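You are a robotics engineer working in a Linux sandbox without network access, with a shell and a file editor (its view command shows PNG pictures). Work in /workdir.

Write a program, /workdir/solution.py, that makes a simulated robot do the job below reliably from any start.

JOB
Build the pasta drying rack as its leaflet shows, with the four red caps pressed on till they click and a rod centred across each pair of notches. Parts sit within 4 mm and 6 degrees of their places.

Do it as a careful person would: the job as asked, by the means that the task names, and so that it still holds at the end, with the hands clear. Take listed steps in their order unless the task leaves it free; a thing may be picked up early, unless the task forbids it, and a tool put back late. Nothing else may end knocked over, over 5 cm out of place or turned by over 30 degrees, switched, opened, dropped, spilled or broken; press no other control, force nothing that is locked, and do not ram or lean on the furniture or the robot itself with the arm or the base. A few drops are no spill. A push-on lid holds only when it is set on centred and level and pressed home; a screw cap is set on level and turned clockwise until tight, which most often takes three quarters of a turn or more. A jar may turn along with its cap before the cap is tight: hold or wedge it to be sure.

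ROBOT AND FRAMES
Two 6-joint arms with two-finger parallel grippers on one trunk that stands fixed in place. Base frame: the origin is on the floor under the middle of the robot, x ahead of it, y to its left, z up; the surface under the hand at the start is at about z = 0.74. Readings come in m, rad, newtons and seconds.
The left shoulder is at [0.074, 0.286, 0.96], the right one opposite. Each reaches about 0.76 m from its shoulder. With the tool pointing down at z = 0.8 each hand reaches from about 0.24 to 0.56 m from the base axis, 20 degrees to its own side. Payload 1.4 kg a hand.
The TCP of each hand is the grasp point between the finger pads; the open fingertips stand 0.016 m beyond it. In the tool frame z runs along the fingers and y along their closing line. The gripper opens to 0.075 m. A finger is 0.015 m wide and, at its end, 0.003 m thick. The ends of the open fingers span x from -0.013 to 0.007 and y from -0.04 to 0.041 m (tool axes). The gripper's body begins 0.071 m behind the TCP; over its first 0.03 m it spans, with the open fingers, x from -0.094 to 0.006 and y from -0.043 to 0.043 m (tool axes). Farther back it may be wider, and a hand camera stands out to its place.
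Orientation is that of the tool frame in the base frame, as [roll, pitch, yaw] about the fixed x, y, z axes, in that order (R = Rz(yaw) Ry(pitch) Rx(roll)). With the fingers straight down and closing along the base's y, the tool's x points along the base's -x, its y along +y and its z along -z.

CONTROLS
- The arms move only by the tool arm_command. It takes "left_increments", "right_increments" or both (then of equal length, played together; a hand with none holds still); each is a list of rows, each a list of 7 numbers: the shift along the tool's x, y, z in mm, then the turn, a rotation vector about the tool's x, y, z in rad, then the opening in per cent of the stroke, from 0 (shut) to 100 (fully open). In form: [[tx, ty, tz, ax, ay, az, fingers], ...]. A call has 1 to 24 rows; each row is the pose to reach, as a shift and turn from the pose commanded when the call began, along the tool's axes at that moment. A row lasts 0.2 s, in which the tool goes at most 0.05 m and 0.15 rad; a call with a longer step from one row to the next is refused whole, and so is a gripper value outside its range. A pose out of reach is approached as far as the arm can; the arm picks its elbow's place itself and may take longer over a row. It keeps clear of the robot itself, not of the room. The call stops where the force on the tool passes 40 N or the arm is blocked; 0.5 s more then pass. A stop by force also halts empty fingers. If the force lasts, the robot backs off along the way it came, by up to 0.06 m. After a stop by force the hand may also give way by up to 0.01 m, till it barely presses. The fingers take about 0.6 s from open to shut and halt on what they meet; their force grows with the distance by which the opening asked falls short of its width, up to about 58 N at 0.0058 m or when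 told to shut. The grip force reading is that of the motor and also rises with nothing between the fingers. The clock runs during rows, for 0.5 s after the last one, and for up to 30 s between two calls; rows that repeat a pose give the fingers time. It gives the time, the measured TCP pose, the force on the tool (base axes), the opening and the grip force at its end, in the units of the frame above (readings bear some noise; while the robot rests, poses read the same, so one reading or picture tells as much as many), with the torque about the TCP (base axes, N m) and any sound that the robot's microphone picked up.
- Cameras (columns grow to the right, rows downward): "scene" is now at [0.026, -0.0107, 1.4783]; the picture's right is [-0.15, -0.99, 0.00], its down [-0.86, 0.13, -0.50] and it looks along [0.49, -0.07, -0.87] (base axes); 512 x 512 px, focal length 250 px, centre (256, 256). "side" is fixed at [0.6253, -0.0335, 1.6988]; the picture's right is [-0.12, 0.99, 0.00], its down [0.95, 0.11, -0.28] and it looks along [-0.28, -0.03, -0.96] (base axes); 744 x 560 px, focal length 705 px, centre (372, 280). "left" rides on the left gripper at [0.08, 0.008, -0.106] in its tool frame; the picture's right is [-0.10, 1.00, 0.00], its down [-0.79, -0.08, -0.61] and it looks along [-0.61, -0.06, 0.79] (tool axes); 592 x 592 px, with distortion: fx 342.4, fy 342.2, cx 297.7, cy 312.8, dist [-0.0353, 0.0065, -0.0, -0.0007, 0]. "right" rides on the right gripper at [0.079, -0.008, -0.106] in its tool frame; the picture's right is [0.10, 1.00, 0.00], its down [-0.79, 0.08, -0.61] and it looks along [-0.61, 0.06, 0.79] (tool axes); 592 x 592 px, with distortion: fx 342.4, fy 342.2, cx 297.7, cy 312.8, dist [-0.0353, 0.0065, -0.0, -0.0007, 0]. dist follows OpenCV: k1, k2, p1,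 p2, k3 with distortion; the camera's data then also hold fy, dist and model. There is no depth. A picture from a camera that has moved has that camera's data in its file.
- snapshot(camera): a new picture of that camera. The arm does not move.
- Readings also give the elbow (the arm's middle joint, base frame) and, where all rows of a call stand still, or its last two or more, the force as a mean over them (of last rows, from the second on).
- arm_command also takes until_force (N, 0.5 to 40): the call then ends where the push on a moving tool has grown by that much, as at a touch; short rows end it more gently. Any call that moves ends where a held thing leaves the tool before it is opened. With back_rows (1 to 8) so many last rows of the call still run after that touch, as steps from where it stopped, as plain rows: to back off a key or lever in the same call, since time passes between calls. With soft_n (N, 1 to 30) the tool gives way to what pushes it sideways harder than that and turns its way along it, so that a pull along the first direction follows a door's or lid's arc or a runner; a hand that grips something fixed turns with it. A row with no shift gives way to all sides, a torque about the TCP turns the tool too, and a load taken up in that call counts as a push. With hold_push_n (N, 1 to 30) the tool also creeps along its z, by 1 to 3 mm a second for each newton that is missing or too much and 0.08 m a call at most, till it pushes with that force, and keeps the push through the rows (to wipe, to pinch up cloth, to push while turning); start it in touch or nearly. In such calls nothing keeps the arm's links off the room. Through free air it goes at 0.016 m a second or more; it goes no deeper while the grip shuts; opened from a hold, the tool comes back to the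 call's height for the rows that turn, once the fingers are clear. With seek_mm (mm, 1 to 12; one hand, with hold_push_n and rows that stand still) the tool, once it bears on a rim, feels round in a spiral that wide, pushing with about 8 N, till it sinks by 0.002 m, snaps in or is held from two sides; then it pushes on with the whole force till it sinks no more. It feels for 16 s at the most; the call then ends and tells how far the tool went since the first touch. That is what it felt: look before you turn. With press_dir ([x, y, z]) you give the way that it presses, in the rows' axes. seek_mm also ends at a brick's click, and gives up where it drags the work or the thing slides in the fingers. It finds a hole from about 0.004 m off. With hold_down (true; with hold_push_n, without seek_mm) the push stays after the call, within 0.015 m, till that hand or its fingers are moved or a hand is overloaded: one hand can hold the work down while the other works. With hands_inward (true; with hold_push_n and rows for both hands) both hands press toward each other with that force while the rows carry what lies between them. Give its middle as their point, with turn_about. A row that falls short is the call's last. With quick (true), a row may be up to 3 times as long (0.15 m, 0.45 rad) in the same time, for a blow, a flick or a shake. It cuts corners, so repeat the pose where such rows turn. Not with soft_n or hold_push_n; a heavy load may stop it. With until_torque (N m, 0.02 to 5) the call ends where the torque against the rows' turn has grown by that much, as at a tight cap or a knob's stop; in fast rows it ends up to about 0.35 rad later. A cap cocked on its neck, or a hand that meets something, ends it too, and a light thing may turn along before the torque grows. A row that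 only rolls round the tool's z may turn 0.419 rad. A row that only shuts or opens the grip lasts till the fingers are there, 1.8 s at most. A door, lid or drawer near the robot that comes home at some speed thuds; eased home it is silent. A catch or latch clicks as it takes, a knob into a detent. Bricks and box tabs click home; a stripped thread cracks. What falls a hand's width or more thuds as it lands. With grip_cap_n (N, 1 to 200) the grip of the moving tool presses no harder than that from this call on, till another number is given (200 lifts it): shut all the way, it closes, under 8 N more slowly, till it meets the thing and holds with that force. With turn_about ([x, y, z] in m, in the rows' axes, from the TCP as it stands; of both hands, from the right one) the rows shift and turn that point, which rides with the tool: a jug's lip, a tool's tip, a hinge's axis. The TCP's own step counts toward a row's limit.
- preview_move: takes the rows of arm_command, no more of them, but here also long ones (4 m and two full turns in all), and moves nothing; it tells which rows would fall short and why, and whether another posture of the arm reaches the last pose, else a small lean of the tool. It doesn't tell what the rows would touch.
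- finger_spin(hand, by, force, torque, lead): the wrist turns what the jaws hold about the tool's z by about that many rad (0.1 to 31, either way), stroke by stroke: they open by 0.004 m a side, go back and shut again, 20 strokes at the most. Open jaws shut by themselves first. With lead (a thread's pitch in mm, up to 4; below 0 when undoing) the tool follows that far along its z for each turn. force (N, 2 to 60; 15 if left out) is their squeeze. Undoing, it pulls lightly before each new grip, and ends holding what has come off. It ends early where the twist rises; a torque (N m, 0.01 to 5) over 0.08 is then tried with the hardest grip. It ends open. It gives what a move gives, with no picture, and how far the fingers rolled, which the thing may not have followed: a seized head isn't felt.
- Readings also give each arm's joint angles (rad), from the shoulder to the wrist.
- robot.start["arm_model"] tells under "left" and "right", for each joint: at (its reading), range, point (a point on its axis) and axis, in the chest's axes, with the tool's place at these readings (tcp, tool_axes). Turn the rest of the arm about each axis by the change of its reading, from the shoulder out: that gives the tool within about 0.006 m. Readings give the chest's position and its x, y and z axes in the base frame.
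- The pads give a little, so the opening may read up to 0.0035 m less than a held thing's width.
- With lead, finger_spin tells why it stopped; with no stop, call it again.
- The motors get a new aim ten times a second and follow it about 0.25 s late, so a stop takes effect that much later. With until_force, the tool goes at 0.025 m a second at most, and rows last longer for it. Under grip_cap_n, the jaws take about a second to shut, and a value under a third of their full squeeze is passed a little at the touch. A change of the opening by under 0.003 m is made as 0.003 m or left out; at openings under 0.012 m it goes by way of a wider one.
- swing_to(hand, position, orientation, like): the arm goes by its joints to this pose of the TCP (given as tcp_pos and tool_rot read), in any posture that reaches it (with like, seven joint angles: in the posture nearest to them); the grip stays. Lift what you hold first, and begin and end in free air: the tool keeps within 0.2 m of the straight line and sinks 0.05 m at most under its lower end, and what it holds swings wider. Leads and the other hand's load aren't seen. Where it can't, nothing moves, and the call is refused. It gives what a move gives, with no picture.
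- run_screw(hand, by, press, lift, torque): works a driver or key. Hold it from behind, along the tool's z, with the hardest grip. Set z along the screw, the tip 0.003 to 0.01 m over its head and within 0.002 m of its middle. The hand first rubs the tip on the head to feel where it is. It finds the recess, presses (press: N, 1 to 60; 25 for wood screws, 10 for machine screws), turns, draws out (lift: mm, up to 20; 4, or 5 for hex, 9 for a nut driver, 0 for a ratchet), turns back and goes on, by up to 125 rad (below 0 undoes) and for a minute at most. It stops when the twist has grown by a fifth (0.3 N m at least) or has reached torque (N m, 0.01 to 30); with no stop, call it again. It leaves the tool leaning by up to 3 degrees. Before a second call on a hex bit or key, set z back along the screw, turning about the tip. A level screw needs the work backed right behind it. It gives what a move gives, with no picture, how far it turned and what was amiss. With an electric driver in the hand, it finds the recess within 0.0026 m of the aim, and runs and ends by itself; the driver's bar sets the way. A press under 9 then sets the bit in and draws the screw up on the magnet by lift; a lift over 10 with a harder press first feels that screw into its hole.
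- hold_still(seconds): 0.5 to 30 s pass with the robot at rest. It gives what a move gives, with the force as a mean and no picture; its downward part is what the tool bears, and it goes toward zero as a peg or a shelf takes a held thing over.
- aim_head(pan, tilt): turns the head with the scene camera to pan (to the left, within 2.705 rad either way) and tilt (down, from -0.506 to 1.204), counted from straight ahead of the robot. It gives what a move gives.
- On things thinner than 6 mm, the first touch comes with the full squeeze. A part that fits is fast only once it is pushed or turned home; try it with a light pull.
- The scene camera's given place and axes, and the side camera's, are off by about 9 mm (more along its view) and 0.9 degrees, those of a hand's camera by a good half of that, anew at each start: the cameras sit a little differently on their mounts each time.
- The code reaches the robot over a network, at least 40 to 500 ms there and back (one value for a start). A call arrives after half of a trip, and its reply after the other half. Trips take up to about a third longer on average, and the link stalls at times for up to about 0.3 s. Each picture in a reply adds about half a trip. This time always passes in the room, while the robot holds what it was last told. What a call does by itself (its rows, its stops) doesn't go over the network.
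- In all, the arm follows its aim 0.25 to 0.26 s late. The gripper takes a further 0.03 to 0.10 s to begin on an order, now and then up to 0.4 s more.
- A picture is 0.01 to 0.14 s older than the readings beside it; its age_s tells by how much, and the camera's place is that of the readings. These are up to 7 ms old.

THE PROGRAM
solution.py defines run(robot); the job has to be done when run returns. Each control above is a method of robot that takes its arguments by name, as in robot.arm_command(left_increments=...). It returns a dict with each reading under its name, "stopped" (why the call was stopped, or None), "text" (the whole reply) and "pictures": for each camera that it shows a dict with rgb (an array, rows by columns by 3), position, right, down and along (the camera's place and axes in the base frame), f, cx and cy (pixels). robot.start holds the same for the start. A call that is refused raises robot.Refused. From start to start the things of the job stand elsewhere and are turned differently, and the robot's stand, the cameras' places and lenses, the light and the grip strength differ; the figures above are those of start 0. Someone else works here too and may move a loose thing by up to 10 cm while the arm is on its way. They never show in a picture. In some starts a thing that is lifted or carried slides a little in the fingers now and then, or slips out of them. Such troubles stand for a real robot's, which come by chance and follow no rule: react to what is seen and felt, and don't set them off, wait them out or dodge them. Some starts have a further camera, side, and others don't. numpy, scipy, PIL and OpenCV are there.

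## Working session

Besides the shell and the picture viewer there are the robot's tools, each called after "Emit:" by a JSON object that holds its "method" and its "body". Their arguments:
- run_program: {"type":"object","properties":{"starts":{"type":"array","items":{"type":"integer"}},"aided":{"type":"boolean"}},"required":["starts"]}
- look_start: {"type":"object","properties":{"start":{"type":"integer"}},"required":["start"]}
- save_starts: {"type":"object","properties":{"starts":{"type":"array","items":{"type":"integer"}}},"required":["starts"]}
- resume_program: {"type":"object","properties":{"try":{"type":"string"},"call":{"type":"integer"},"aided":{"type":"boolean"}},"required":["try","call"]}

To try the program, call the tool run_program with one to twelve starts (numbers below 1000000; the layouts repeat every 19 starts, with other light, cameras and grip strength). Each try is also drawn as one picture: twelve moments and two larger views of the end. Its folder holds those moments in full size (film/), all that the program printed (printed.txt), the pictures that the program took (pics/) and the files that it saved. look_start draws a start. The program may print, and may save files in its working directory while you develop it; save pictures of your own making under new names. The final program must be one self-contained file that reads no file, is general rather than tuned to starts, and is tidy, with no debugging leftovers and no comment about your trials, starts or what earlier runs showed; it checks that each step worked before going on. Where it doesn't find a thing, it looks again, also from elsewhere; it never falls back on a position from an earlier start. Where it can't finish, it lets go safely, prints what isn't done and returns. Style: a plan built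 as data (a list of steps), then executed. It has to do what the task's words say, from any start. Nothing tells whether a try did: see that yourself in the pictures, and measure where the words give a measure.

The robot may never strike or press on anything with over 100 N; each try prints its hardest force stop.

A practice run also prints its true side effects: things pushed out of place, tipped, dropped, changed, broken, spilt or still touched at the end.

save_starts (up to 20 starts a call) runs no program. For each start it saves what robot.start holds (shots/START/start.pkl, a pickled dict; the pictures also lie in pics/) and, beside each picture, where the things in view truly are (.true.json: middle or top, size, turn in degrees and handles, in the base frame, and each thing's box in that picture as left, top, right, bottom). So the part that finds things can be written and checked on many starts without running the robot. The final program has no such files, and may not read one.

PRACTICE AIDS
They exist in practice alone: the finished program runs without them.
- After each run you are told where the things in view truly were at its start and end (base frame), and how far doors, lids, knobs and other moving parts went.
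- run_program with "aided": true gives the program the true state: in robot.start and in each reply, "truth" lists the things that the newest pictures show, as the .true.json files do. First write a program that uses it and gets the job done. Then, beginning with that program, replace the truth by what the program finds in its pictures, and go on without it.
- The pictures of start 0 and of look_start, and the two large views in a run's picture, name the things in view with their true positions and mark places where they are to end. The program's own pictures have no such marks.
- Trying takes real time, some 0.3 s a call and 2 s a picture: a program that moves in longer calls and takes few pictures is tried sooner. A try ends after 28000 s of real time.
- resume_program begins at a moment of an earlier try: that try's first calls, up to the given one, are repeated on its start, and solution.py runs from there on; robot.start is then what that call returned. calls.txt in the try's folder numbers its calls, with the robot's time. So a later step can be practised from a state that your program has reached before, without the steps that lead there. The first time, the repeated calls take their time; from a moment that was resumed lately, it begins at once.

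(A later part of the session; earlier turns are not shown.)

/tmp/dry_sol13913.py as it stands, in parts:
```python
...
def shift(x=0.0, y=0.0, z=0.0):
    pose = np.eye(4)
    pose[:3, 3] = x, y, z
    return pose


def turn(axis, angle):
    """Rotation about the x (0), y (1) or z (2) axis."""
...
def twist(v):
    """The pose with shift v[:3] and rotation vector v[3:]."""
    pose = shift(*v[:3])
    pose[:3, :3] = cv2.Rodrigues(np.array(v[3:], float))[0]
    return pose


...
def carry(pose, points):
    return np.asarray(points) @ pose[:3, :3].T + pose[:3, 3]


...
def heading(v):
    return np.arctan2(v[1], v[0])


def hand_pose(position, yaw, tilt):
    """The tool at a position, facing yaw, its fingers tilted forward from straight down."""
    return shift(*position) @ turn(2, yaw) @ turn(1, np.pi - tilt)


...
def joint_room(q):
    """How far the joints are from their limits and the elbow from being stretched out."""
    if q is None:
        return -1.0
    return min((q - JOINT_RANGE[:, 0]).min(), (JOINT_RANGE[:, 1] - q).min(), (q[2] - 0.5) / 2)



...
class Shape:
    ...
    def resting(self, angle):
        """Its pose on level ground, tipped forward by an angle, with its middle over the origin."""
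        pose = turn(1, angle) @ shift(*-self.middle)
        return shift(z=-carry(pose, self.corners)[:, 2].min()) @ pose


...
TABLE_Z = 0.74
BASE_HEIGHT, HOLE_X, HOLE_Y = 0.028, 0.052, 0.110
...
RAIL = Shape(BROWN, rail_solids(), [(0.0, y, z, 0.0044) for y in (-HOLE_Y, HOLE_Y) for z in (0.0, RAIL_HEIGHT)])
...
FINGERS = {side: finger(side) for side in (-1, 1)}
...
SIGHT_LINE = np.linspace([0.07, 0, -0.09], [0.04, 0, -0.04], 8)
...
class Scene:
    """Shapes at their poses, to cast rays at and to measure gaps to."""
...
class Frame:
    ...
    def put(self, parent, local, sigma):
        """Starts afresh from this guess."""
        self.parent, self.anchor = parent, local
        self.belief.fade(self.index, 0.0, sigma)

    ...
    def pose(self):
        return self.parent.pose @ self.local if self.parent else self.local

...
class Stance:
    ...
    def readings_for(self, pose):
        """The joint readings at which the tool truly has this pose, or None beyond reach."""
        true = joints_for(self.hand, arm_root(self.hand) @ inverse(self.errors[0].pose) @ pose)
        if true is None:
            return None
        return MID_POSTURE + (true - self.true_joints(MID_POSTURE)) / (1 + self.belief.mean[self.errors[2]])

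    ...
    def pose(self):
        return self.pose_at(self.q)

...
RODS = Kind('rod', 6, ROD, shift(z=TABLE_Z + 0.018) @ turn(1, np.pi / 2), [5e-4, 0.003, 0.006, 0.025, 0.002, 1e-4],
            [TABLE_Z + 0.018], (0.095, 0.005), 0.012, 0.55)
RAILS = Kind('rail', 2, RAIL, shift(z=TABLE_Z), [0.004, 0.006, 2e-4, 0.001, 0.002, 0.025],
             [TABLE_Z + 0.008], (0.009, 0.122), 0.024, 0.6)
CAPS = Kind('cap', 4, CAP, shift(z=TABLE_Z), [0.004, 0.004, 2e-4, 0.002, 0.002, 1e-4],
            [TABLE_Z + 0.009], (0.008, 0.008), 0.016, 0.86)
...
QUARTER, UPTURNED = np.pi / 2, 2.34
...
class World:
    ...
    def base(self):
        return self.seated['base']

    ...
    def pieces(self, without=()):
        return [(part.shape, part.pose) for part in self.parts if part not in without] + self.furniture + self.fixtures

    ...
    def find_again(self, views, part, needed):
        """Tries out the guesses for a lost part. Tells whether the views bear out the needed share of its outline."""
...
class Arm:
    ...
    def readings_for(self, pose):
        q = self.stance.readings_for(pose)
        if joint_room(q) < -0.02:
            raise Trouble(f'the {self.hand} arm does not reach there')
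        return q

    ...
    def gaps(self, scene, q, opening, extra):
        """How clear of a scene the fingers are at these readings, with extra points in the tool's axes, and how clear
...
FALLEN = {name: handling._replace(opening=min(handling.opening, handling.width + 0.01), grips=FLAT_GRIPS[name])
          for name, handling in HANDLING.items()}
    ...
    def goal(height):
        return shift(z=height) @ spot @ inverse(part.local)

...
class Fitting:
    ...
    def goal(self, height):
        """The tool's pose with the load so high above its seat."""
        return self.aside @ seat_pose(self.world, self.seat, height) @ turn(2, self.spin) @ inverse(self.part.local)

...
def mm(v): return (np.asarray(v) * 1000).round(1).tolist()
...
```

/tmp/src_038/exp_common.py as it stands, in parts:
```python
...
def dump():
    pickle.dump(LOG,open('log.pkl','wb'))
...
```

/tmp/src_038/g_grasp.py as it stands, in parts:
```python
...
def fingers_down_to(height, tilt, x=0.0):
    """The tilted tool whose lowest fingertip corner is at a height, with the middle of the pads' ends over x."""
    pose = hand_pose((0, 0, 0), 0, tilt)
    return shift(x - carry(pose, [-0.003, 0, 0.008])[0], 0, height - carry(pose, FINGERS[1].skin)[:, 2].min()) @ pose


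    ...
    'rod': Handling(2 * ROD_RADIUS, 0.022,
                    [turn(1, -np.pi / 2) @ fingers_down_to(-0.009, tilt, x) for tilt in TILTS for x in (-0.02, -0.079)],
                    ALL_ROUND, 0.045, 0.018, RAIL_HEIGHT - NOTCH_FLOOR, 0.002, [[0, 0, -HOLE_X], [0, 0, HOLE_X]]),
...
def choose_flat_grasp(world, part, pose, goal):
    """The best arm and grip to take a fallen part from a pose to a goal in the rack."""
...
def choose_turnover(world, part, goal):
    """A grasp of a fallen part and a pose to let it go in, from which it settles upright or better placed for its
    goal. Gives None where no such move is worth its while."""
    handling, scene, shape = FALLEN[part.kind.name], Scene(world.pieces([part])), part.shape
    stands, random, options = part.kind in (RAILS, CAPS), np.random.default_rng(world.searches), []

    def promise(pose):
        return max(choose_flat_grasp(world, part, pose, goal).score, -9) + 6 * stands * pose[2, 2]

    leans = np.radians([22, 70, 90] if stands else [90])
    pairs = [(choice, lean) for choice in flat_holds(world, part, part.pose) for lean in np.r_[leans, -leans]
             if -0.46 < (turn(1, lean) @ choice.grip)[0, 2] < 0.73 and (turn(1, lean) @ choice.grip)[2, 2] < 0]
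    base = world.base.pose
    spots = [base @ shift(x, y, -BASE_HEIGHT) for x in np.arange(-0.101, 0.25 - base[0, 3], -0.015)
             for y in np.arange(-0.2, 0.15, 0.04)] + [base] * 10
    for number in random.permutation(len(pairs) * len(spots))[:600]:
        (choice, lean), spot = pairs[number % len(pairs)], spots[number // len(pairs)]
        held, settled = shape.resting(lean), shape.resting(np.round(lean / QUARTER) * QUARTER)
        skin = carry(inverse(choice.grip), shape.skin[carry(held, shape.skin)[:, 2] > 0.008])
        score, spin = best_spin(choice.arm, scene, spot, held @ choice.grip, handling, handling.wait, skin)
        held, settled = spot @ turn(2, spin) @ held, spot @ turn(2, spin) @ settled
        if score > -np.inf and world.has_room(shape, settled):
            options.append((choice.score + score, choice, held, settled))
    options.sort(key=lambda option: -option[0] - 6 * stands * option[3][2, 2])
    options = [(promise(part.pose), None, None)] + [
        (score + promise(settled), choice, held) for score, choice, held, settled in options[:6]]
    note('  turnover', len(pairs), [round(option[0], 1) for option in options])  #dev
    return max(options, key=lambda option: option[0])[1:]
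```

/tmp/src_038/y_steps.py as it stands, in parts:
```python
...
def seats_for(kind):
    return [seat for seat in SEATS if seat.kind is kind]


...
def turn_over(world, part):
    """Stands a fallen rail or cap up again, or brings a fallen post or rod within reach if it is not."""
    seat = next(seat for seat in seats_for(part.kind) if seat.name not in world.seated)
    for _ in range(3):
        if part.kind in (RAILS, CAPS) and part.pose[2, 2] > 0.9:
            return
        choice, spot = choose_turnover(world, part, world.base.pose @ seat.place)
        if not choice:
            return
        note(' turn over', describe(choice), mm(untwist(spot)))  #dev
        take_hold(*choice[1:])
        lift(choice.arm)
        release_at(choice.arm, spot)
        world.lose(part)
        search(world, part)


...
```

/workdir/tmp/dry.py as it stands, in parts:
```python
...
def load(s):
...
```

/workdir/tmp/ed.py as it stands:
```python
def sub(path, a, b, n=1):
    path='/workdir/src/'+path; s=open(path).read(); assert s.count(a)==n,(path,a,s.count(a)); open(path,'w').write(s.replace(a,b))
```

```bash
cd /workdir/tmp && export OMP_NUM_THREADS=1; python3 - <<'E'
from ed import sub
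sub('g_grasp.py','fingers_down_to(-0.009, tilt, x)','fingers_down_to(-0.012, tilt, x)')
E
cd ..; (time A=1 bash tmp/dd.sh 0 3 7 10 12 16) 2>&1 | cut -c1-500
```

```text
0 9 7 | | | r36 r16 r20 r20 | r32 >r-4@325 r16 | l32 r24 l28 r28 | r20e ^9/9+118 r20e ^9/9+118 l20e ^9/9+117 l20e ^9/9+118 l16e ^9/6+118 l24e ^9/7+118 | 58s
3 9 7 | >r32@287 | >r12@466 >r0@364 | r44 r20 r32 r28 | r40:1.2 l36:1.2 | l40 r24 l20 r40 | l28e ^9/9+118 l24e ^9/9+118 l20e ^9/9+118 l24e ^9/9+118 l16e ^9/9+118 l20e ^9/9+118 | 89s
7 9 7 | | >r0@396 >r-8:1.6@311 | r28 r12 r16 r12 | r24 r8 | r32 r20 r24 r32 | r24e ^9/9+118 r24e ^9/9+118 r24e ^9/9+118 l8 ^9/9+78 l12 ^9/9+78 l4 ^9/9+79 | 57s
10 9 7 | | >r4@416 >r-8:1.7@331 | r40 r20 r24 r24 | r36:1.1 r20 | l40 r20 l48:1.1 >r-28:1.9@264 r20 | l20e ^9/9+117 l16e ^9/9+117 l8 ^9/9+98 l12 ^9/9+98 l8 ^9/9+98 l16 ^9/9+79 | 99s
12 9 7 | >r16@267 >r24@287 | >r8@417 >r-12:1.6@302 | r36 r16 r24 r24 | r32 r12:1.6 | l24 r20 l28 r-16 | l8 ^9/9+98 l12 ^9/9+98 l8 ^9/9+98 l4 ^9/9+79 l8 ^9/9+98 l8 ^9/9+79 | 120s
16 9 7 | >r24@298 | | r32 r20 r20 r24 | r28 >r-4@328 r16 | r36 r24 r20 r-12 | r12 ^9/9+79 r12 ^9/9+79 r16 ^9/9+79 r16 ^9/9+79 r20 ^9/9+79 l8 ^9/9+79 | 85s

real	4m35.869s
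user	8m23.167s
sys	0m0.559s
```

```bash
cd /workdir && export OMP_NUM_THREADS=1; cat replay.py | head -70; cat tmp/grab.py; cat tmp/tc.py; ls tmp/*.pkl 2>/dev/null | head -30; grep -n -v -E "miss|track|guess" runs/038_start35/notes.txt | sed -n '/===== 8 /,$p' | cut -c1-200 | head -50
```

```text
"""replay.py RUN [from step] [stop step] : runs the present source on the replies recorded in a run.  env OV=n1,n2 saves overlays"""
import sys, os, glob, json, pickle, cv2
sys.path.insert(0, '/workdir'); import build
G = {'__name__': 'sol'}
def setup(own=None):
    import os; F = "/tmp/sol%d.py" % os.getpid()
    open(F, "w").write(open(own).read() if own else build.source()); exec(compile(open(F).read(), F, "exec"), G)
class Replay:
    class Refused(Exception): pass
    def __init__(self, run):
        self.dir = '/workdir/runs/' + run; self.log = pickle.load(open(self.dir + '/log.pkl', 'rb'))
        self.files = sorted(glob.glob(self.dir + '/pics/*.png'), key=lambda f: int(os.path.basename(f).split('_')[0])); self.first = int(open(self.dir + '/notes.txt').readline().split(']')[0][1:]) if 'RESUME = None' not in open(self.dir + '/solution.py').read() else 0
        snaps = [k for k, l in enumerate(self.log) if k and l[2]['pics']]; files = self.files[len(self.files) - len(snaps):]; self.file = dict(zip(snaps, files))
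        self.start = self.reply(0)
    def reply(self, k):
        r = dict(self.log[k][2]); r['pictures'] = {c: dict(p) for c, p in r['pics'].items()}
        if k in self.file:
            for p in r['pictures'].values(): p['rgb'] = cv2.imread(self.file[k])[:, :, ::-1].copy()
        return r
    def __getattr__(self, name):
        def call(**a):
            k = G['Recorder'].current.count + 1 - self.first
            if k >= len(self.log) or self.log[k][0] != name: print('DIVERGED at', k + self.first, name); raise G['Halt']()
            return self.reply(k)
        return call
def overlay(W, view, parts=None, scale=2):
    np = G['np']; inverse, carry = G['inverse'], G['carry']
    im = cv2.resize((255 * (view.rgb[..., ::-1] / 255.) ** 0.6).astype('uint8'), None, fx=scale, fy=scale, interpolation=cv2.INTER_CUBIC)
    for p in parts or W.parts:
        rel = inverse(view.pose) @ p.pose; o = view.outline(p.shape, rel, W.surroundings(view, [p]))
        if not len(o.points): continue
        px = view.pixels(carry(rel, o.points)); off, st = view.edges(px, o.normals); c = view.parts_colours(px + o.normals * off[:, None], o) if hasattr(view, 'parts_colours') else (lambda a, b: (a > 0.2) | (b > 0.5))(*view.contrasts(px + o.normals * off[:, None], o, 2))
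        for a, e, s, k in zip(px, off, st, c):
            col = (0, 255, 0) if abs(e) < 0.8 and s > 2.5 and k > 0.2 else (255, 255, 0) if abs(e) < 0.8 and s > 2.5 else (255, 0, 255)
            cv2.circle(im, tuple(((a + 0.5) * scale * 16 - 8).astype(int)), int(14 * scale ** 0.3), col, -1, cv2.LINE_AA, 4)
    return im
def play(run, first=0, stop=99):
    if first: G['RESUME'] = ('/workdir/runs/%s/state%02d.pkl' % (run, first), first)
    else: G['RESUME'] = None
    import re; m = re.search(r'DROP_IN = (.*)', open('/workdir/runs/%s/solution.py' % run).read()); G['DROP_IN'] = eval(m.group(1)) if m else []; G['DROP'].clear()
    G['STOP_AT'] = stop; G['run'](Replay(run))
def hook(wanted):
    track = G['World'].track
    def tracked(self, view, part, *a, **k):
        r = track(self, view, part, *a, **k); n = G['Recorder'].current.count
        if n in wanted: cv2.imwrite('/workdir/tmp/ov%d.png' % n, overlay(self, view, scale=int(os.environ.get('SC', 2))))
        return r
    G['World'].track = tracked
if __name__ == '__main__':
    setup('/workdir/runs/%s/solution.py' % sys.argv[1] if os.environ.get('OWN') else None)
    if os.environ.get('OV'): hook([int(x) for x in os.environ['OV'].split(',')])
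    play(sys.argv[1], *map(int, sys.argv[2:]))
"""grab.py RUN STEP N : keeps the state at the find_again with call count N for the present source"""
import sys,pickle; sys.path.insert(0,'/workdir/tmp'); sys.path.insert(0,'/workdir'); import fa,replay,numpy as np
run,step,n=sys.argv[1],int(sys.argv[2]),int(sys.argv[3])
replay.setup(); G=replay.G; G['note']=lambda *a:None; got=[]
af=G['World'].add_furniture
def f(self,views):
    af(self,views); got.append((self.furniture[2][1],None)); raise G['Halt']()
G['World'].add_furniture=f; replay.play(run,0,1)
replay.G.clear(); replay.G['__name__']='sol'
G,W,views,part=fa.at(run,step,n)
names=G['named'](); ids={id(v):k for k,v in names.items()}; ids[id(G['Recorder'].current)]='robot'
class P(pickle.Pickler):
    def persistent_id(self,o): return ids.get(id(o))
P(open('/workdir/tmp/case_%s_%d.pkl'%(run,n),'wb')).dump((W,views,part,fa.things(G),got[0]))
print(run,n,len(views),part.kind.name)
import sys,time; sys.path.insert(0,'/workdir/tmp'); import case,numpy as np,glob,re
for f in sorted(glob.glob('/workdir/tmp/case_*.pkl')):
    run,n=re.search(r'case_(.*)_(\d+)\.pkl',f).groups()
    if sys.argv[1:] and not any(a in f for a in sys.argv[1:]): continue
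    G,W,views,part,T=case.load(run,int(n)); mm=G['mm']; out=[]
    G['note']=lambda *a:out.append(a)
    t=time.process_time(); ok=W.find_again(views,part,0.74); t=time.process_time()-t
    gs=sorted([a for a in out if a[0].strip()=='guess'],key=lambda a:-a[-1])
    print('==',run,n,part.kind.name,ok,'%.1fs'%t,len(gs),'guesses; axis',part.pose[:3,2].round(2),'mid',mm(G['carry'](part.pose,part.shape.middle)))
    for a in gs[:3]: print('    ',a[1],a[2],round(a[3],2))
    tb=[x for x in T if x['name']=='rack base']
    M=G['shift'](*tb[0]['centre'][:2])@G['turn'](2,np.radians((tb[0]['yaw']+180)%180-90))@G['BASES'].rest@G['inverse'](W.base.pose) if tb else np.eye(4)
    for x in T:
        if part.kind.name in x['name']:
            c=G['carry'](G['inverse'](M),x['centre'])
            if min([np.linalg.norm(G['carry'](p.pose,p.shape.middle)-c) for p in W.parts if p is not part])>0.008: print('   truth',x['name'],mm(c),x.get('size'),x.get('yaw'))
    if ok and part.fallen:
        G['note']=lambda *a:print('   ',*a)
        seat=next(s for s in G['seats_for'](part.kind) if s.name not in W.seated); goal=W.base.pose@seat.place
        t=time.process_time(); c=G['choose_flat_grasp'](W,part,part.pose,goal); print('   flat',round(c.score,2),'%.1fs'%(time.process_time()-t))
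        t=time.process_time(); c,spot=G['choose_turnover'](W,part,goal); print('   turn',c and G['describe'](c),spot is not None and (mm(spot[:3,3]),spot[:3,2].round(2)),'%.1fs'%(time.process_time()-t))
tmp/cal1.pkl
tmp/cal2.pkl
tmp/cal5.pkl
tmp/capfit.pkl
tmp/case_031_start57_383.pkl
tmp/case_031_start58_695.pkl
tmp/case_031_start59_602.pkl
tmp/case_031_start60_334.pkl
tmp/case_031_start61_208.pkl
tmp/case_031_start62_633.pkl
tmp/case_031_start64_138.pkl
tmp/case_031_start66_491.pkl
202:[234] ===== 8 fit the near rail clock 373.9 cpu 144.2
203:[234]  layover right -0.97 [271.0, -131.0, 739.9] tilt -4 spin 0.00 [327.2, -127.5, 739.8]
204:[237]   seen True [-0.0, -0.0, 0.0]
205:[239]   seen True [-0.0, -0.0, -0.0]
207:[241]   seen True [-0.0, -0.0, -0.0]
209:[244]   seen True [0.0, -0.0, -0.0]
210:[244]   at grasp [1.5, 1.6, 0.7]
211:[245]   shut 19.1 [1.0, 1.1, 0.4]
212:[247]   load True [0.4, 0.2, 0.3, 0.3, -4.2, -1.6] opening 19.1
213:[250]   rack o..oo.
214:[250]   load True [-0.0, 0.0, 0.0, 0.1, 0.1, 0.1] opening 19.1
215:[252]   rack o..oo.
216:[252]   load True [-0.0, -0.0, 0.0, -0.1, -0.1, 0.0] opening 19.1
218:[254]   rack o..oo.
219:[254]   load True [-0.0, -0.0, 0.0, -0.1, 0.2, -0.0] opening 19.1
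221:[256]   rack o..oo.
222:[256]   load True [-0.0, 0.0, 0.0, 0.1, 0.2, 0.0] opening 19.1
224:[260] truth rail[-3.0, -3.0, 0.1]
225:[260]  choice right -0.89 [324.6, -128.0, 739.9] tilt 16 spin 0.00
226:[263]   seen True [1.1, 1.0, -0.0]
227:[265]   seen True [0.3, 0.3, -0.1]
229:[267]   seen True [0.0, 0.1, -0.0]
231:[270]   seen True [0.0, 0.1, -0.0]
232:[270]   at grasp [-2.4, -0.5, -0.2]
233:[271]   shut 19.1 [-2.1, -0.3, -0.1]
234:[273]   load True [-0.2, 0.0, -0.0, -5.7, -4.0, -0.1] opening 19.1
235:[274] ['head pan, tilt: [-0.159, 1.037]', 'stopped in row 5 (right hand): the held thing left the tool; the commanded pose is now the measured one'] clock: 427.9
236:[275] TROUBLE fit the near rail the right arm was stopped: stopped in row 5 (right hand): the held thing left the tool; the commanded pose is now the measured one
256:[285] truth rail[-0.3, -0.9, -0.2]
257:[285]   turnover 0 [np.float64(-9.1)]
258:[285] TROUBLE fit the near rail no arm can bring a rail there
259:[287]   turnover 0 [np.float64(-9.1)]
260:[287] TROUBLE fit the near rail no arm can bring a rail there
261:[289]   turnover 0 [np.float64(-9.1)]
262:[289] TROUBLE fit the near rail no arm can bring a rail there
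263:[291]   turnover 0 [np.float64(-9.1)]
264:[291] TROUBLE fit the near rail no arm can bring a rail there
265:[293]   turnover 0 [np.float64(-9.1)]
266:[293] TROUBLE fit the near rail no arm can bring a rail there
267:[294] ===== 21 end clock 501.1 cpu 191.3
```

```bash
cd /workdir && export OMP_NUM_THREADS=1; cat tmp/case.py; python3 tmp/grab.py 038_start35 8 285 2>&1 | tail -3; python3 tmp/tc.py 038_start35 2>&1 | cut -c1-200; ls runs/038_start35/pics | tail -8
```

```text
import sys,os,pickle; sys.path.insert(0,'/workdir'); import replay,numpy as np
def load(run,n):
    if 'World' not in replay.G: replay.setup()
    G=replay.G; names=G['named']()
    class U(pickle.Unpickler):
        def persistent_load(self,k): return None if k=='robot' else names[k]
    W,views,part,T,(leaf,ours)=U(open('/workdir/tmp/case_%s_%d.pkl'%(run,n),'rb')).load()
    W.furniture[2]=(G['LEAFLET'],leaf); rods=W.furniture[1][1]; W.limit=np.r_[rods[:2,1],-rods[:2,3]@rods[:2,1]-0.095]
    for p in W.parts+W.lost: p.__dict__.setdefault('fallen',p.__dict__.get('dropped',False))
    G['note']=lambda *a:print(*a)
    return G,W,views,part,T
fit the near rail: the right arm was stopped: stopped in row 5 (right hand): the held thing left the tool; the commanded pose is now the measured one
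038_start35 285 4 rail
== 038_start35 285 rail True 26.5s 19 guesses; axis [-0.99 -0.11 -0.02] mid [300.3, -118.0, 749.7]
     [312.9, -112.9, 750.0, 82.2, -1569.2, 82.2] [311.2, -116.8, 749.9, 82.9, -1588.5, 83.3] 0.88
     [302.0, -114.0, 762.0, -0.0, 0.4, 0.0] [300.9, -117.8, 760.0, 162.8, -3094.5, 10.3] 0.74
     [291.1, -115.1, 750.0, -82.2, 1569.2, 82.2] [289.6, -118.9, 748.2, -80.9, 1512.7, 82.6] 0.69
   truth notched rail [300.5, -117.1, 749.9] [0.244, 0.02, 0.022] -84.0
   flat -inf 0.0s
      turnover 0 [np.float64(-9.1)]
   turn None False 0.1s
314_right.json
314_right.png
317_right.json
317_right.png
319_right.json
319_right.png
321_right.json
321_right.png
```

```bash
cd /workdir && export OMP_NUM_THREADS=1; cat > tmp/rs.py <<'E'
import sys,time; sys.path.insert(0,'/workdir/tmp'); import case,numpy as np,pickle
G,W,views,part,T=case.load('038_start35',285); G['note']=lambda *a:None
globals().update({k:v for k,v in G.items() if not k.startswith('__')})
part.put(None,twist(np.array([311.2, -116.8, 749.9, 82.9, -1571, 83.3])/1000),np.zeros(6)); part.fallen=True; W.parts=W.parts+[part]
print(mm(W.base.pose[:3,3]))
h=FALLEN['rail']; scene=Scene(W.pieces([part])+[(part.shape,part.pose)])
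for arm in W.arms.values():
  for g in h.grips:
    tool=part.pose@g
    if tool[2,2]>0.05: continue
    q=arm.stance.readings_for(tool); q2=arm.stance.readings_for(shift(z=h.wait)@tool)
    print(arm.hand,round(np.degrees(np.arctan2(tool[0,2],-tool[2,2]))),mm(tool[:3,3]),round(joint_room(q),2),round(joint_room(q2),2), q is not None and mm(arm.gaps(scene,q,h.opening,SIGHT_LINE)), q2 is not None and mm(arm.gaps(scene,q2,h.opening,SIGHT_LINE)), arm.snags)
E
python3 tmp/rs.py
```

```text
[471.5, -135.0, 768.1]
left 0 [205.8, -128.0, 760.7] 0.4 0.37 [-22.4, -22.6] [-5.4, -4.7] []
left 4 [208.9, -127.7, 760.5] 0.41 0.39 [-24.4, -25.7] [-5.8, -7.6] []
left 8 [212.5, -127.3, 760.2] 0.42 0.4 [-29.0, -29.7] [-9.9, -7.2] []
left 12 [216.5, -126.9, 759.9] 0.44 0.41 [-31.7, -29.8] [-9.0, -8.3] []
left 16 [220.9, -126.4, 759.6] 0.45 0.42 [-34.7, -34.8] [-13.0, -9.8] []
left 20 [225.7, -125.9, 759.2] 0.46 0.43 [-27.7, -33.7] [-13.0, -11.6] []
left 24 [230.8, -125.3, 758.8] 0.46 0.44 [-20.4, -35.0] [-15.9, -12.0] []
left 28 [236.3, -124.7, 758.4] 0.47 0.45 [-12.8, -34.9] [-20.0, -15.3] []
left 32 [242.1, -124.1, 758.0] 0.48 0.46 [-5.0, -34.9] [-23.8, -19.1] []
left 36 [248.2, -123.5, 757.5] 0.49 0.47 [0.4, -34.8] [-27.8, -28.3] []
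left 40 [254.5, -122.8, 757.0] 0.49 0.48 [0.2, -32.8] [-23.4, -34.8] []
left 44 [261.0, -122.1, 756.5] 0.5 0.48 [0.1, -30.3] [-18.2, -34.8] []
left 48 [267.7, -121.4, 755.9] 0.5 0.49 [0.0, -21.6] [-12.4, -34.0] []
left 52 [274.6, -120.7, 755.4] 0.51 0.5 [0.0, -13.4] [-5.8, -35.0] []
right 0 [205.8, -128.0, 760.7] 0.66 0.71 [-22.4, -21.3] [-5.4, -3.3] []
right 4 [208.9, -127.7, 760.5] 0.61 0.67 [-24.4, -23.2] [-5.8, -5.4] []
right 8 [212.5, -127.3, 760.2] 0.57 0.63 [-29.0, -28.5] [-9.9, -7.8] []
right 12 [216.5, -126.9, 759.9] 0.53 0.59 [-31.7, -30.4] [-9.0, -7.4] []
right 16 [220.9, -126.4, 759.6] 0.49 0.55 [-34.7, -34.5] [-13.0, -11.4] []
right 20 [225.7, -125.9, 759.2] 0.45 0.51 [-27.7, -34.4] [-13.0, -12.1] []
right 24 [230.8, -125.3, 758.8] 0.41 0.47 [-20.4, -35.0] [-15.9, -13.7] []
right 28 [236.3, -124.7, 758.4] 0.38 0.44 [-12.8, -35.0] [-20.0, -18.0] []
right 32 [242.1, -124.1, 758.0] 0.35 0.4 [-5.0, -34.9] [-23.8, -22.1] []
right 36 [248.2, -123.5, 757.5] 0.31 0.37 [0.4, -33.9] [-27.8, -28.3] []
right 40 [254.5, -122.8, 757.0] 0.28 0.33 [0.2, -29.2] [-23.4, -35.0] []
right 44 [261.0, -122.1, 756.5] 0.26 0.29 [0.1, -23.9] [-18.2, -34.8] []
right 48 [267.7, -121.4, 755.9] 0.23 0.26 [0.0, -15.1] [-12.4, -33.2] []
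right 52 [274.6, -120.7, 755.4] 0.21 0.23 [0.0, -19.7] [-5.8, -32.4] []
```

```bash
cd /workdir/tmp && export OMP_NUM_THREADS=1; python3 - <<'E'
from ed import sub
sub('g_grasp.py','''    pose = hand_pose((0, 0, 0), 0, tilt)
    return shift(x - carry(pose, [-0.003, 0, 0.008])[0], 0, height - carry(pose, FINGERS[1].skin)[:, 2].min()) @ pose
''','''    pose, tip = hand_pose((0, 0, 0), 0, tilt), FINGERS[1].skin[FINGERS[1].skin[:, 2] > 0]
    return shift(x - carry(pose, [-0.003, 0, 0.008])[0], 0, height - carry(pose, tip)[:, 2].min()) @ pose
''')
E
cd ..; python3 tmp/rs.py | grep right
```

```text
right 0 [282.3, -119.9, 760.8] 0.8 0.78 [1.0, 16.2] [30.0, 25.5] []
right 4 [282.3, -119.9, 760.6] 0.83 0.81 [1.1, 8.4] [29.3, 30.0] []
right 8 [282.4, -119.9, 760.4] 0.82 0.84 [2.0, 1.2] [28.7, 30.0] []
right 12 [282.5, -119.8, 760.1] 0.75 0.81 [2.9, -5.4] [28.1, 24.6] []
right 16 [282.8, -119.8, 759.7] 0.69 0.74 [2.4, -13.6] [24.1, 16.6] []
right 20 [283.1, -119.8, 759.3] 0.63 0.68 [1.9, -23.1] [19.9, 8.2] []
right 24 [283.5, -119.7, 758.9] 0.57 0.62 [1.5, -28.8] [16.4, -0.5] []
right 28 [283.9, -119.7, 758.5] 0.51 0.57 [1.1, -29.4] [13.4, -9.0] []
right 32 [284.5, -119.6, 758.0] 0.46 0.51 [0.8, -27.6] [10.9, -16.0] []
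right 36 [285.1, -119.6, 757.6] 0.41 0.45 [0.5, -30.0] [9.1, -24.9] []
right 40 [285.3, -119.5, 757.1] 0.36 0.4 [0.3, -19.2] [7.4, -33.1] []
right 44 [285.0, -119.6, 756.5] 0.31 0.35 [0.2, -11.0] [5.7, -34.9] []
right 48 [284.7, -119.6, 756.0] 0.27 0.3 [0.1, -9.6] [4.6, -32.7] []
right 52 [284.5, -119.6, 755.4] 0.23 0.25 [0.1, -18.9] [4.2, -30.4] []
```

```bash
cd /workdir/tmp && export OMP_NUM_THREADS=1; python3 - <<'E'
from ed import sub
sub('g_grasp.py','''    """A grasp of a fallen part and a pose to let it go in, from which it settles upright or better placed for its
    goal. Gives None where no such move is worth its while."""''','''    """A grasp of a fallen part and a pose to let it go in, from which it settles upright, or farther from the trunk
    where the hand can tilt more, or better placed for its goal. Gives None where no such move is worth its while."""''')
sub('g_grasp.py','''        return max(choose_flat_grasp(world, part, pose, goal).score, -9) + 6 * stands * pose[2, 2]

    leans = np.radians([22, 70, 90] if stands else [90])''','''        return stands * (6 * pose[2, 2] + 15 * min(pose[0, 3], 0.4))

    leans = np.radians([22, 32, 70, 90] if stands else [90])''')
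sub('g_grasp.py','''            options.append((choice.score + score, choice, held, settled))
    options.sort(key=lambda option: -option[0] - 6 * stands * option[3][2, 2])
    options = [(promise(part.pose), None, None)] + [
        (score + promise(settled), choice, held) for score, choice, held, settled in options[:6]]
''','''            options.append((choice.score + score + promise(settled), choice, held, settled))
    options.sort(key=lambda option: -option[0])
    options = [(promise(part.pose) + choose_flat_grasp(world, part, part.pose, goal).score, None, None)] + [
        (score + max(choose_flat_grasp(world, part, settled, goal).score, -9), choice, held)
        for score, choice, held, settled in options[:6]]
''')
sub('y_steps.py','''        if part.kind in (RAILS, CAPS) and part.pose[2, 2] > 0.9:''','''        if part.kind is not RODS and part.pose[2, 2] > 0.9:''')
E
cd ..; cat >> tmp/rs.py <<'E'
G['note']=lambda *a:print(*a)
seat=next(s for s in seats_for(part.kind) if s.name not in W.seated); goal=W.base.pose@seat.place
for k in range(3):
    t=time.process_time(); c,spot=choose_turnover(W,part,goal)
    if not c: break
    print('grasp tilt',round(np.degrees(np.arctan2((part.pose@c.grip)[0,2],-(part.pose@c.grip)[2,2]))),c.arm.hand,'release',mm(spot[:3,3]),spot[:3,2].round(2),round(np.degrees(np.arctan2((spot@c.grip)[0,2],-(spot@c.grip)[2,2]))),'%.1fs'%(time.process_time()-t))
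    lean=np.arctan2(spot[0,2],spot[2,2]); mid=carry(spot,RAIL.middle)
    new=shift(mid[0],mid[1],TABLE_Z if mid[2]<0.77 else TABLE_Z+BASE_HEIGHT)@turn(2,heading(W.base.pose[:2,0]))@RAIL.resting(np.round(lean/QUARTER)*QUARTER)
    part.put(None,new,np.zeros(6)); W.searches+=1
    if new[2,2]>0.9: print('upright',mm(new[:3,3])); break
E
python3 tmp/rs.py | tail -8 | cut -c1-250
```

```text
right 44 [285.0, -119.6, 756.5] 0.31 0.35 [0.2, -11.0] [5.7, -34.9] []
right 48 [284.7, -119.6, 756.0] 0.27 0.3 [0.1, -9.6] [4.6, -32.7] []
right 52 [284.5, -119.6, 755.4] 0.23 0.25 [0.1, -18.9] [4.2, -30.4] []
  turnover 10 [np.float64(-inf), np.float64(-5.3), np.float64(-5.4), np.float64(-5.5), np.float64(-5.6), np.float64(-5.6), np.float64(-5.6)]
grasp tilt 0 right release [351.5, -137.2, 749.9] [-1.   -0.02 -0.  ] 0 1.0s
  turnover 37 [np.float64(-inf), np.float64(-2.3), np.float64(-2.7), np.float64(-3.0), np.float64(-5.2), np.float64(-5.2), np.float64(-5.2)]
grasp tilt 36 right release [286.3, -138.3, 745.2] [-0.53 -0.01  0.85] -22 0.9s
upright [280.5, -138.4, 740.0]
```

```bash
cd /workdir && export OMP_NUM_THREADS=1; cat > tmp/mkstate.py <<'E'
import sys,pickle; sys.path.insert(0,'/workdir/tmp'); import case,numpy as np
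run,n,step=sys.argv[1],int(sys.argv[2]),int(sys.argv[3])
G,W,views,part,T=case.load(run,n); G['note']=lambda *a:None
print(W.find_again(views,part,0.74), part.fallen, G['mm'](G['untwist'](part.pose)))
R=object()
for a in W.arms.values(): a.robot=R
ids={id(v):k for k,v in G['named']().items()}; ids[id(R)]='robot'
class P(pickle.Pickler):
    def persistent_id(self,o): return ids.get(id(o))
P(open('/workdir/runs/%s/state%02d.pkl'%(run,step),'wb')).dump((W,n))
E
cp runs/038_start35/state08.pkl /tmp/state08_35.pkl; python3 tmp/mkstate.py 038_start35 285 8; python3 build.py resume=038_start35:8 stop=10; sed -n 280,290p runs/038_start35/calls.txt | cut -c1-120
```

```text
True True [311.2, -116.8, 749.9, 82.9, -1588.5, 83.3]
['[234] ===== 8 fit the near rail clock 373.9 cpu 144.2\n']
2407 lines
280 439.4 s arm_command
281 439.5 s snapshot
282 441.9 s arm_command
283 442.0 s snapshot
284 444.6 s arm_command
285 444.7 s snapshot
286 476.0 s arm_command
287 479.6 s arm_command
288 482.2 s arm_command
289 484.8 s arm_command
290 487.4 s arm_command
```

Emit:
{"method": "resume_program", "body": {"try": "038_start35", "call": 285, "aided": true}}

```text
start 35: the program ran to its end; ended at 796 s after 180 calls; force stops 0; side effects: none; picture: runs/039_start35/film.png
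truly, at the start (base frame, m): rack base middle [0.473, -0.136, 0.754], turned -89.0 degrees; rack post middle [0.386, -0.354, 0.848], turned -91.0 degrees; rack post middle [0.438, -0.355, 0.848], turned -91.0 degrees; rack post middle [0.49, -0.356, 0.848], turned -91.0 degrees; rack post middle [0.542, -0.357, 0.848], turned -91.0 degrees; notched rail middle [0.36, -0.115, 0.751], turned -95.0 degrees; notched rail middle [0.273, -0.131, 0.751], turned -101.0 degrees; drying rod middle [0.369, 0.186, 0.758], turned -79.0 degrees; drying rod middle [0.374, 0.16, 0.758], turned -79.0 degrees; drying rod middle [0.38, 0.133, 0.758], turned -79.0 degrees; drying rod middle [0.385, 0.107, 0.758], turned -79.0 degrees; drying rod middle [0.39, 0.08, 0.758], turned -79.0 degrees; drying rod middle [0.395, 0.054, 0.758], turned -79.0 degrees; post cap middle [0.302, -0.39, 0.75], turned 176.0 degrees; post cap middle [0.61, -0.207, 0.75], turned 100.0 degrees; post cap middle [0.366, -0.271, 0.75], turned 163.0 degrees
truly, at the end (base frame, m): rack base middle [0.473, -0.136, 0.754], turned -89.0 degrees; rack post middle [0.524, -0.025, 0.85], turned -50.0 degrees; rack post middle [0.527, -0.246, 0.85], turned -70.0 degrees; rack post middle [0.42, -0.027, 0.849], turned -39.0 degrees; rack post middle [0.422, -0.247, 0.849], turned -69.0 degrees; notched rail middle [0.526, -0.136, 0.929], turned -90.0 degrees; notched rail middle [0.421, -0.137, 0.929], turned -90.0 degrees; drying rod middle [0.369, 0.186, 0.758], turned -79.0 degrees; drying rod middle [0.374, 0.16, 0.758], turned -79.0 degrees; drying rod middle [0.38, 0.133, 0.758], turned -79.0 degrees; drying rod middle [0.385, 0.107, 0.758], turned -79.0 degrees; drying rod middle [0.39, 0.08, 0.758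], turned -79.0 degrees; drying rod middle [0.395, 0.054, 0.758], turned -79.0 degrees; post cap middle [0.524, -0.025, 0.951], turned -83.0 degrees; post cap middle [0.298, -0.317, 0.75], turned 11.0 degrees; post cap middle [0.367, -0.274, 0.75], turned 163.0 degrees
fit the near rail: no arm can bring a rail there
```

```bash
cd /workdir && cp /tmp/state08_35.pkl runs/038_start35/state08.pkl; python3 build.py; rm -rf /tmp/src_040; cp -r src /tmp/src_040
```

```text
2407 lines
```

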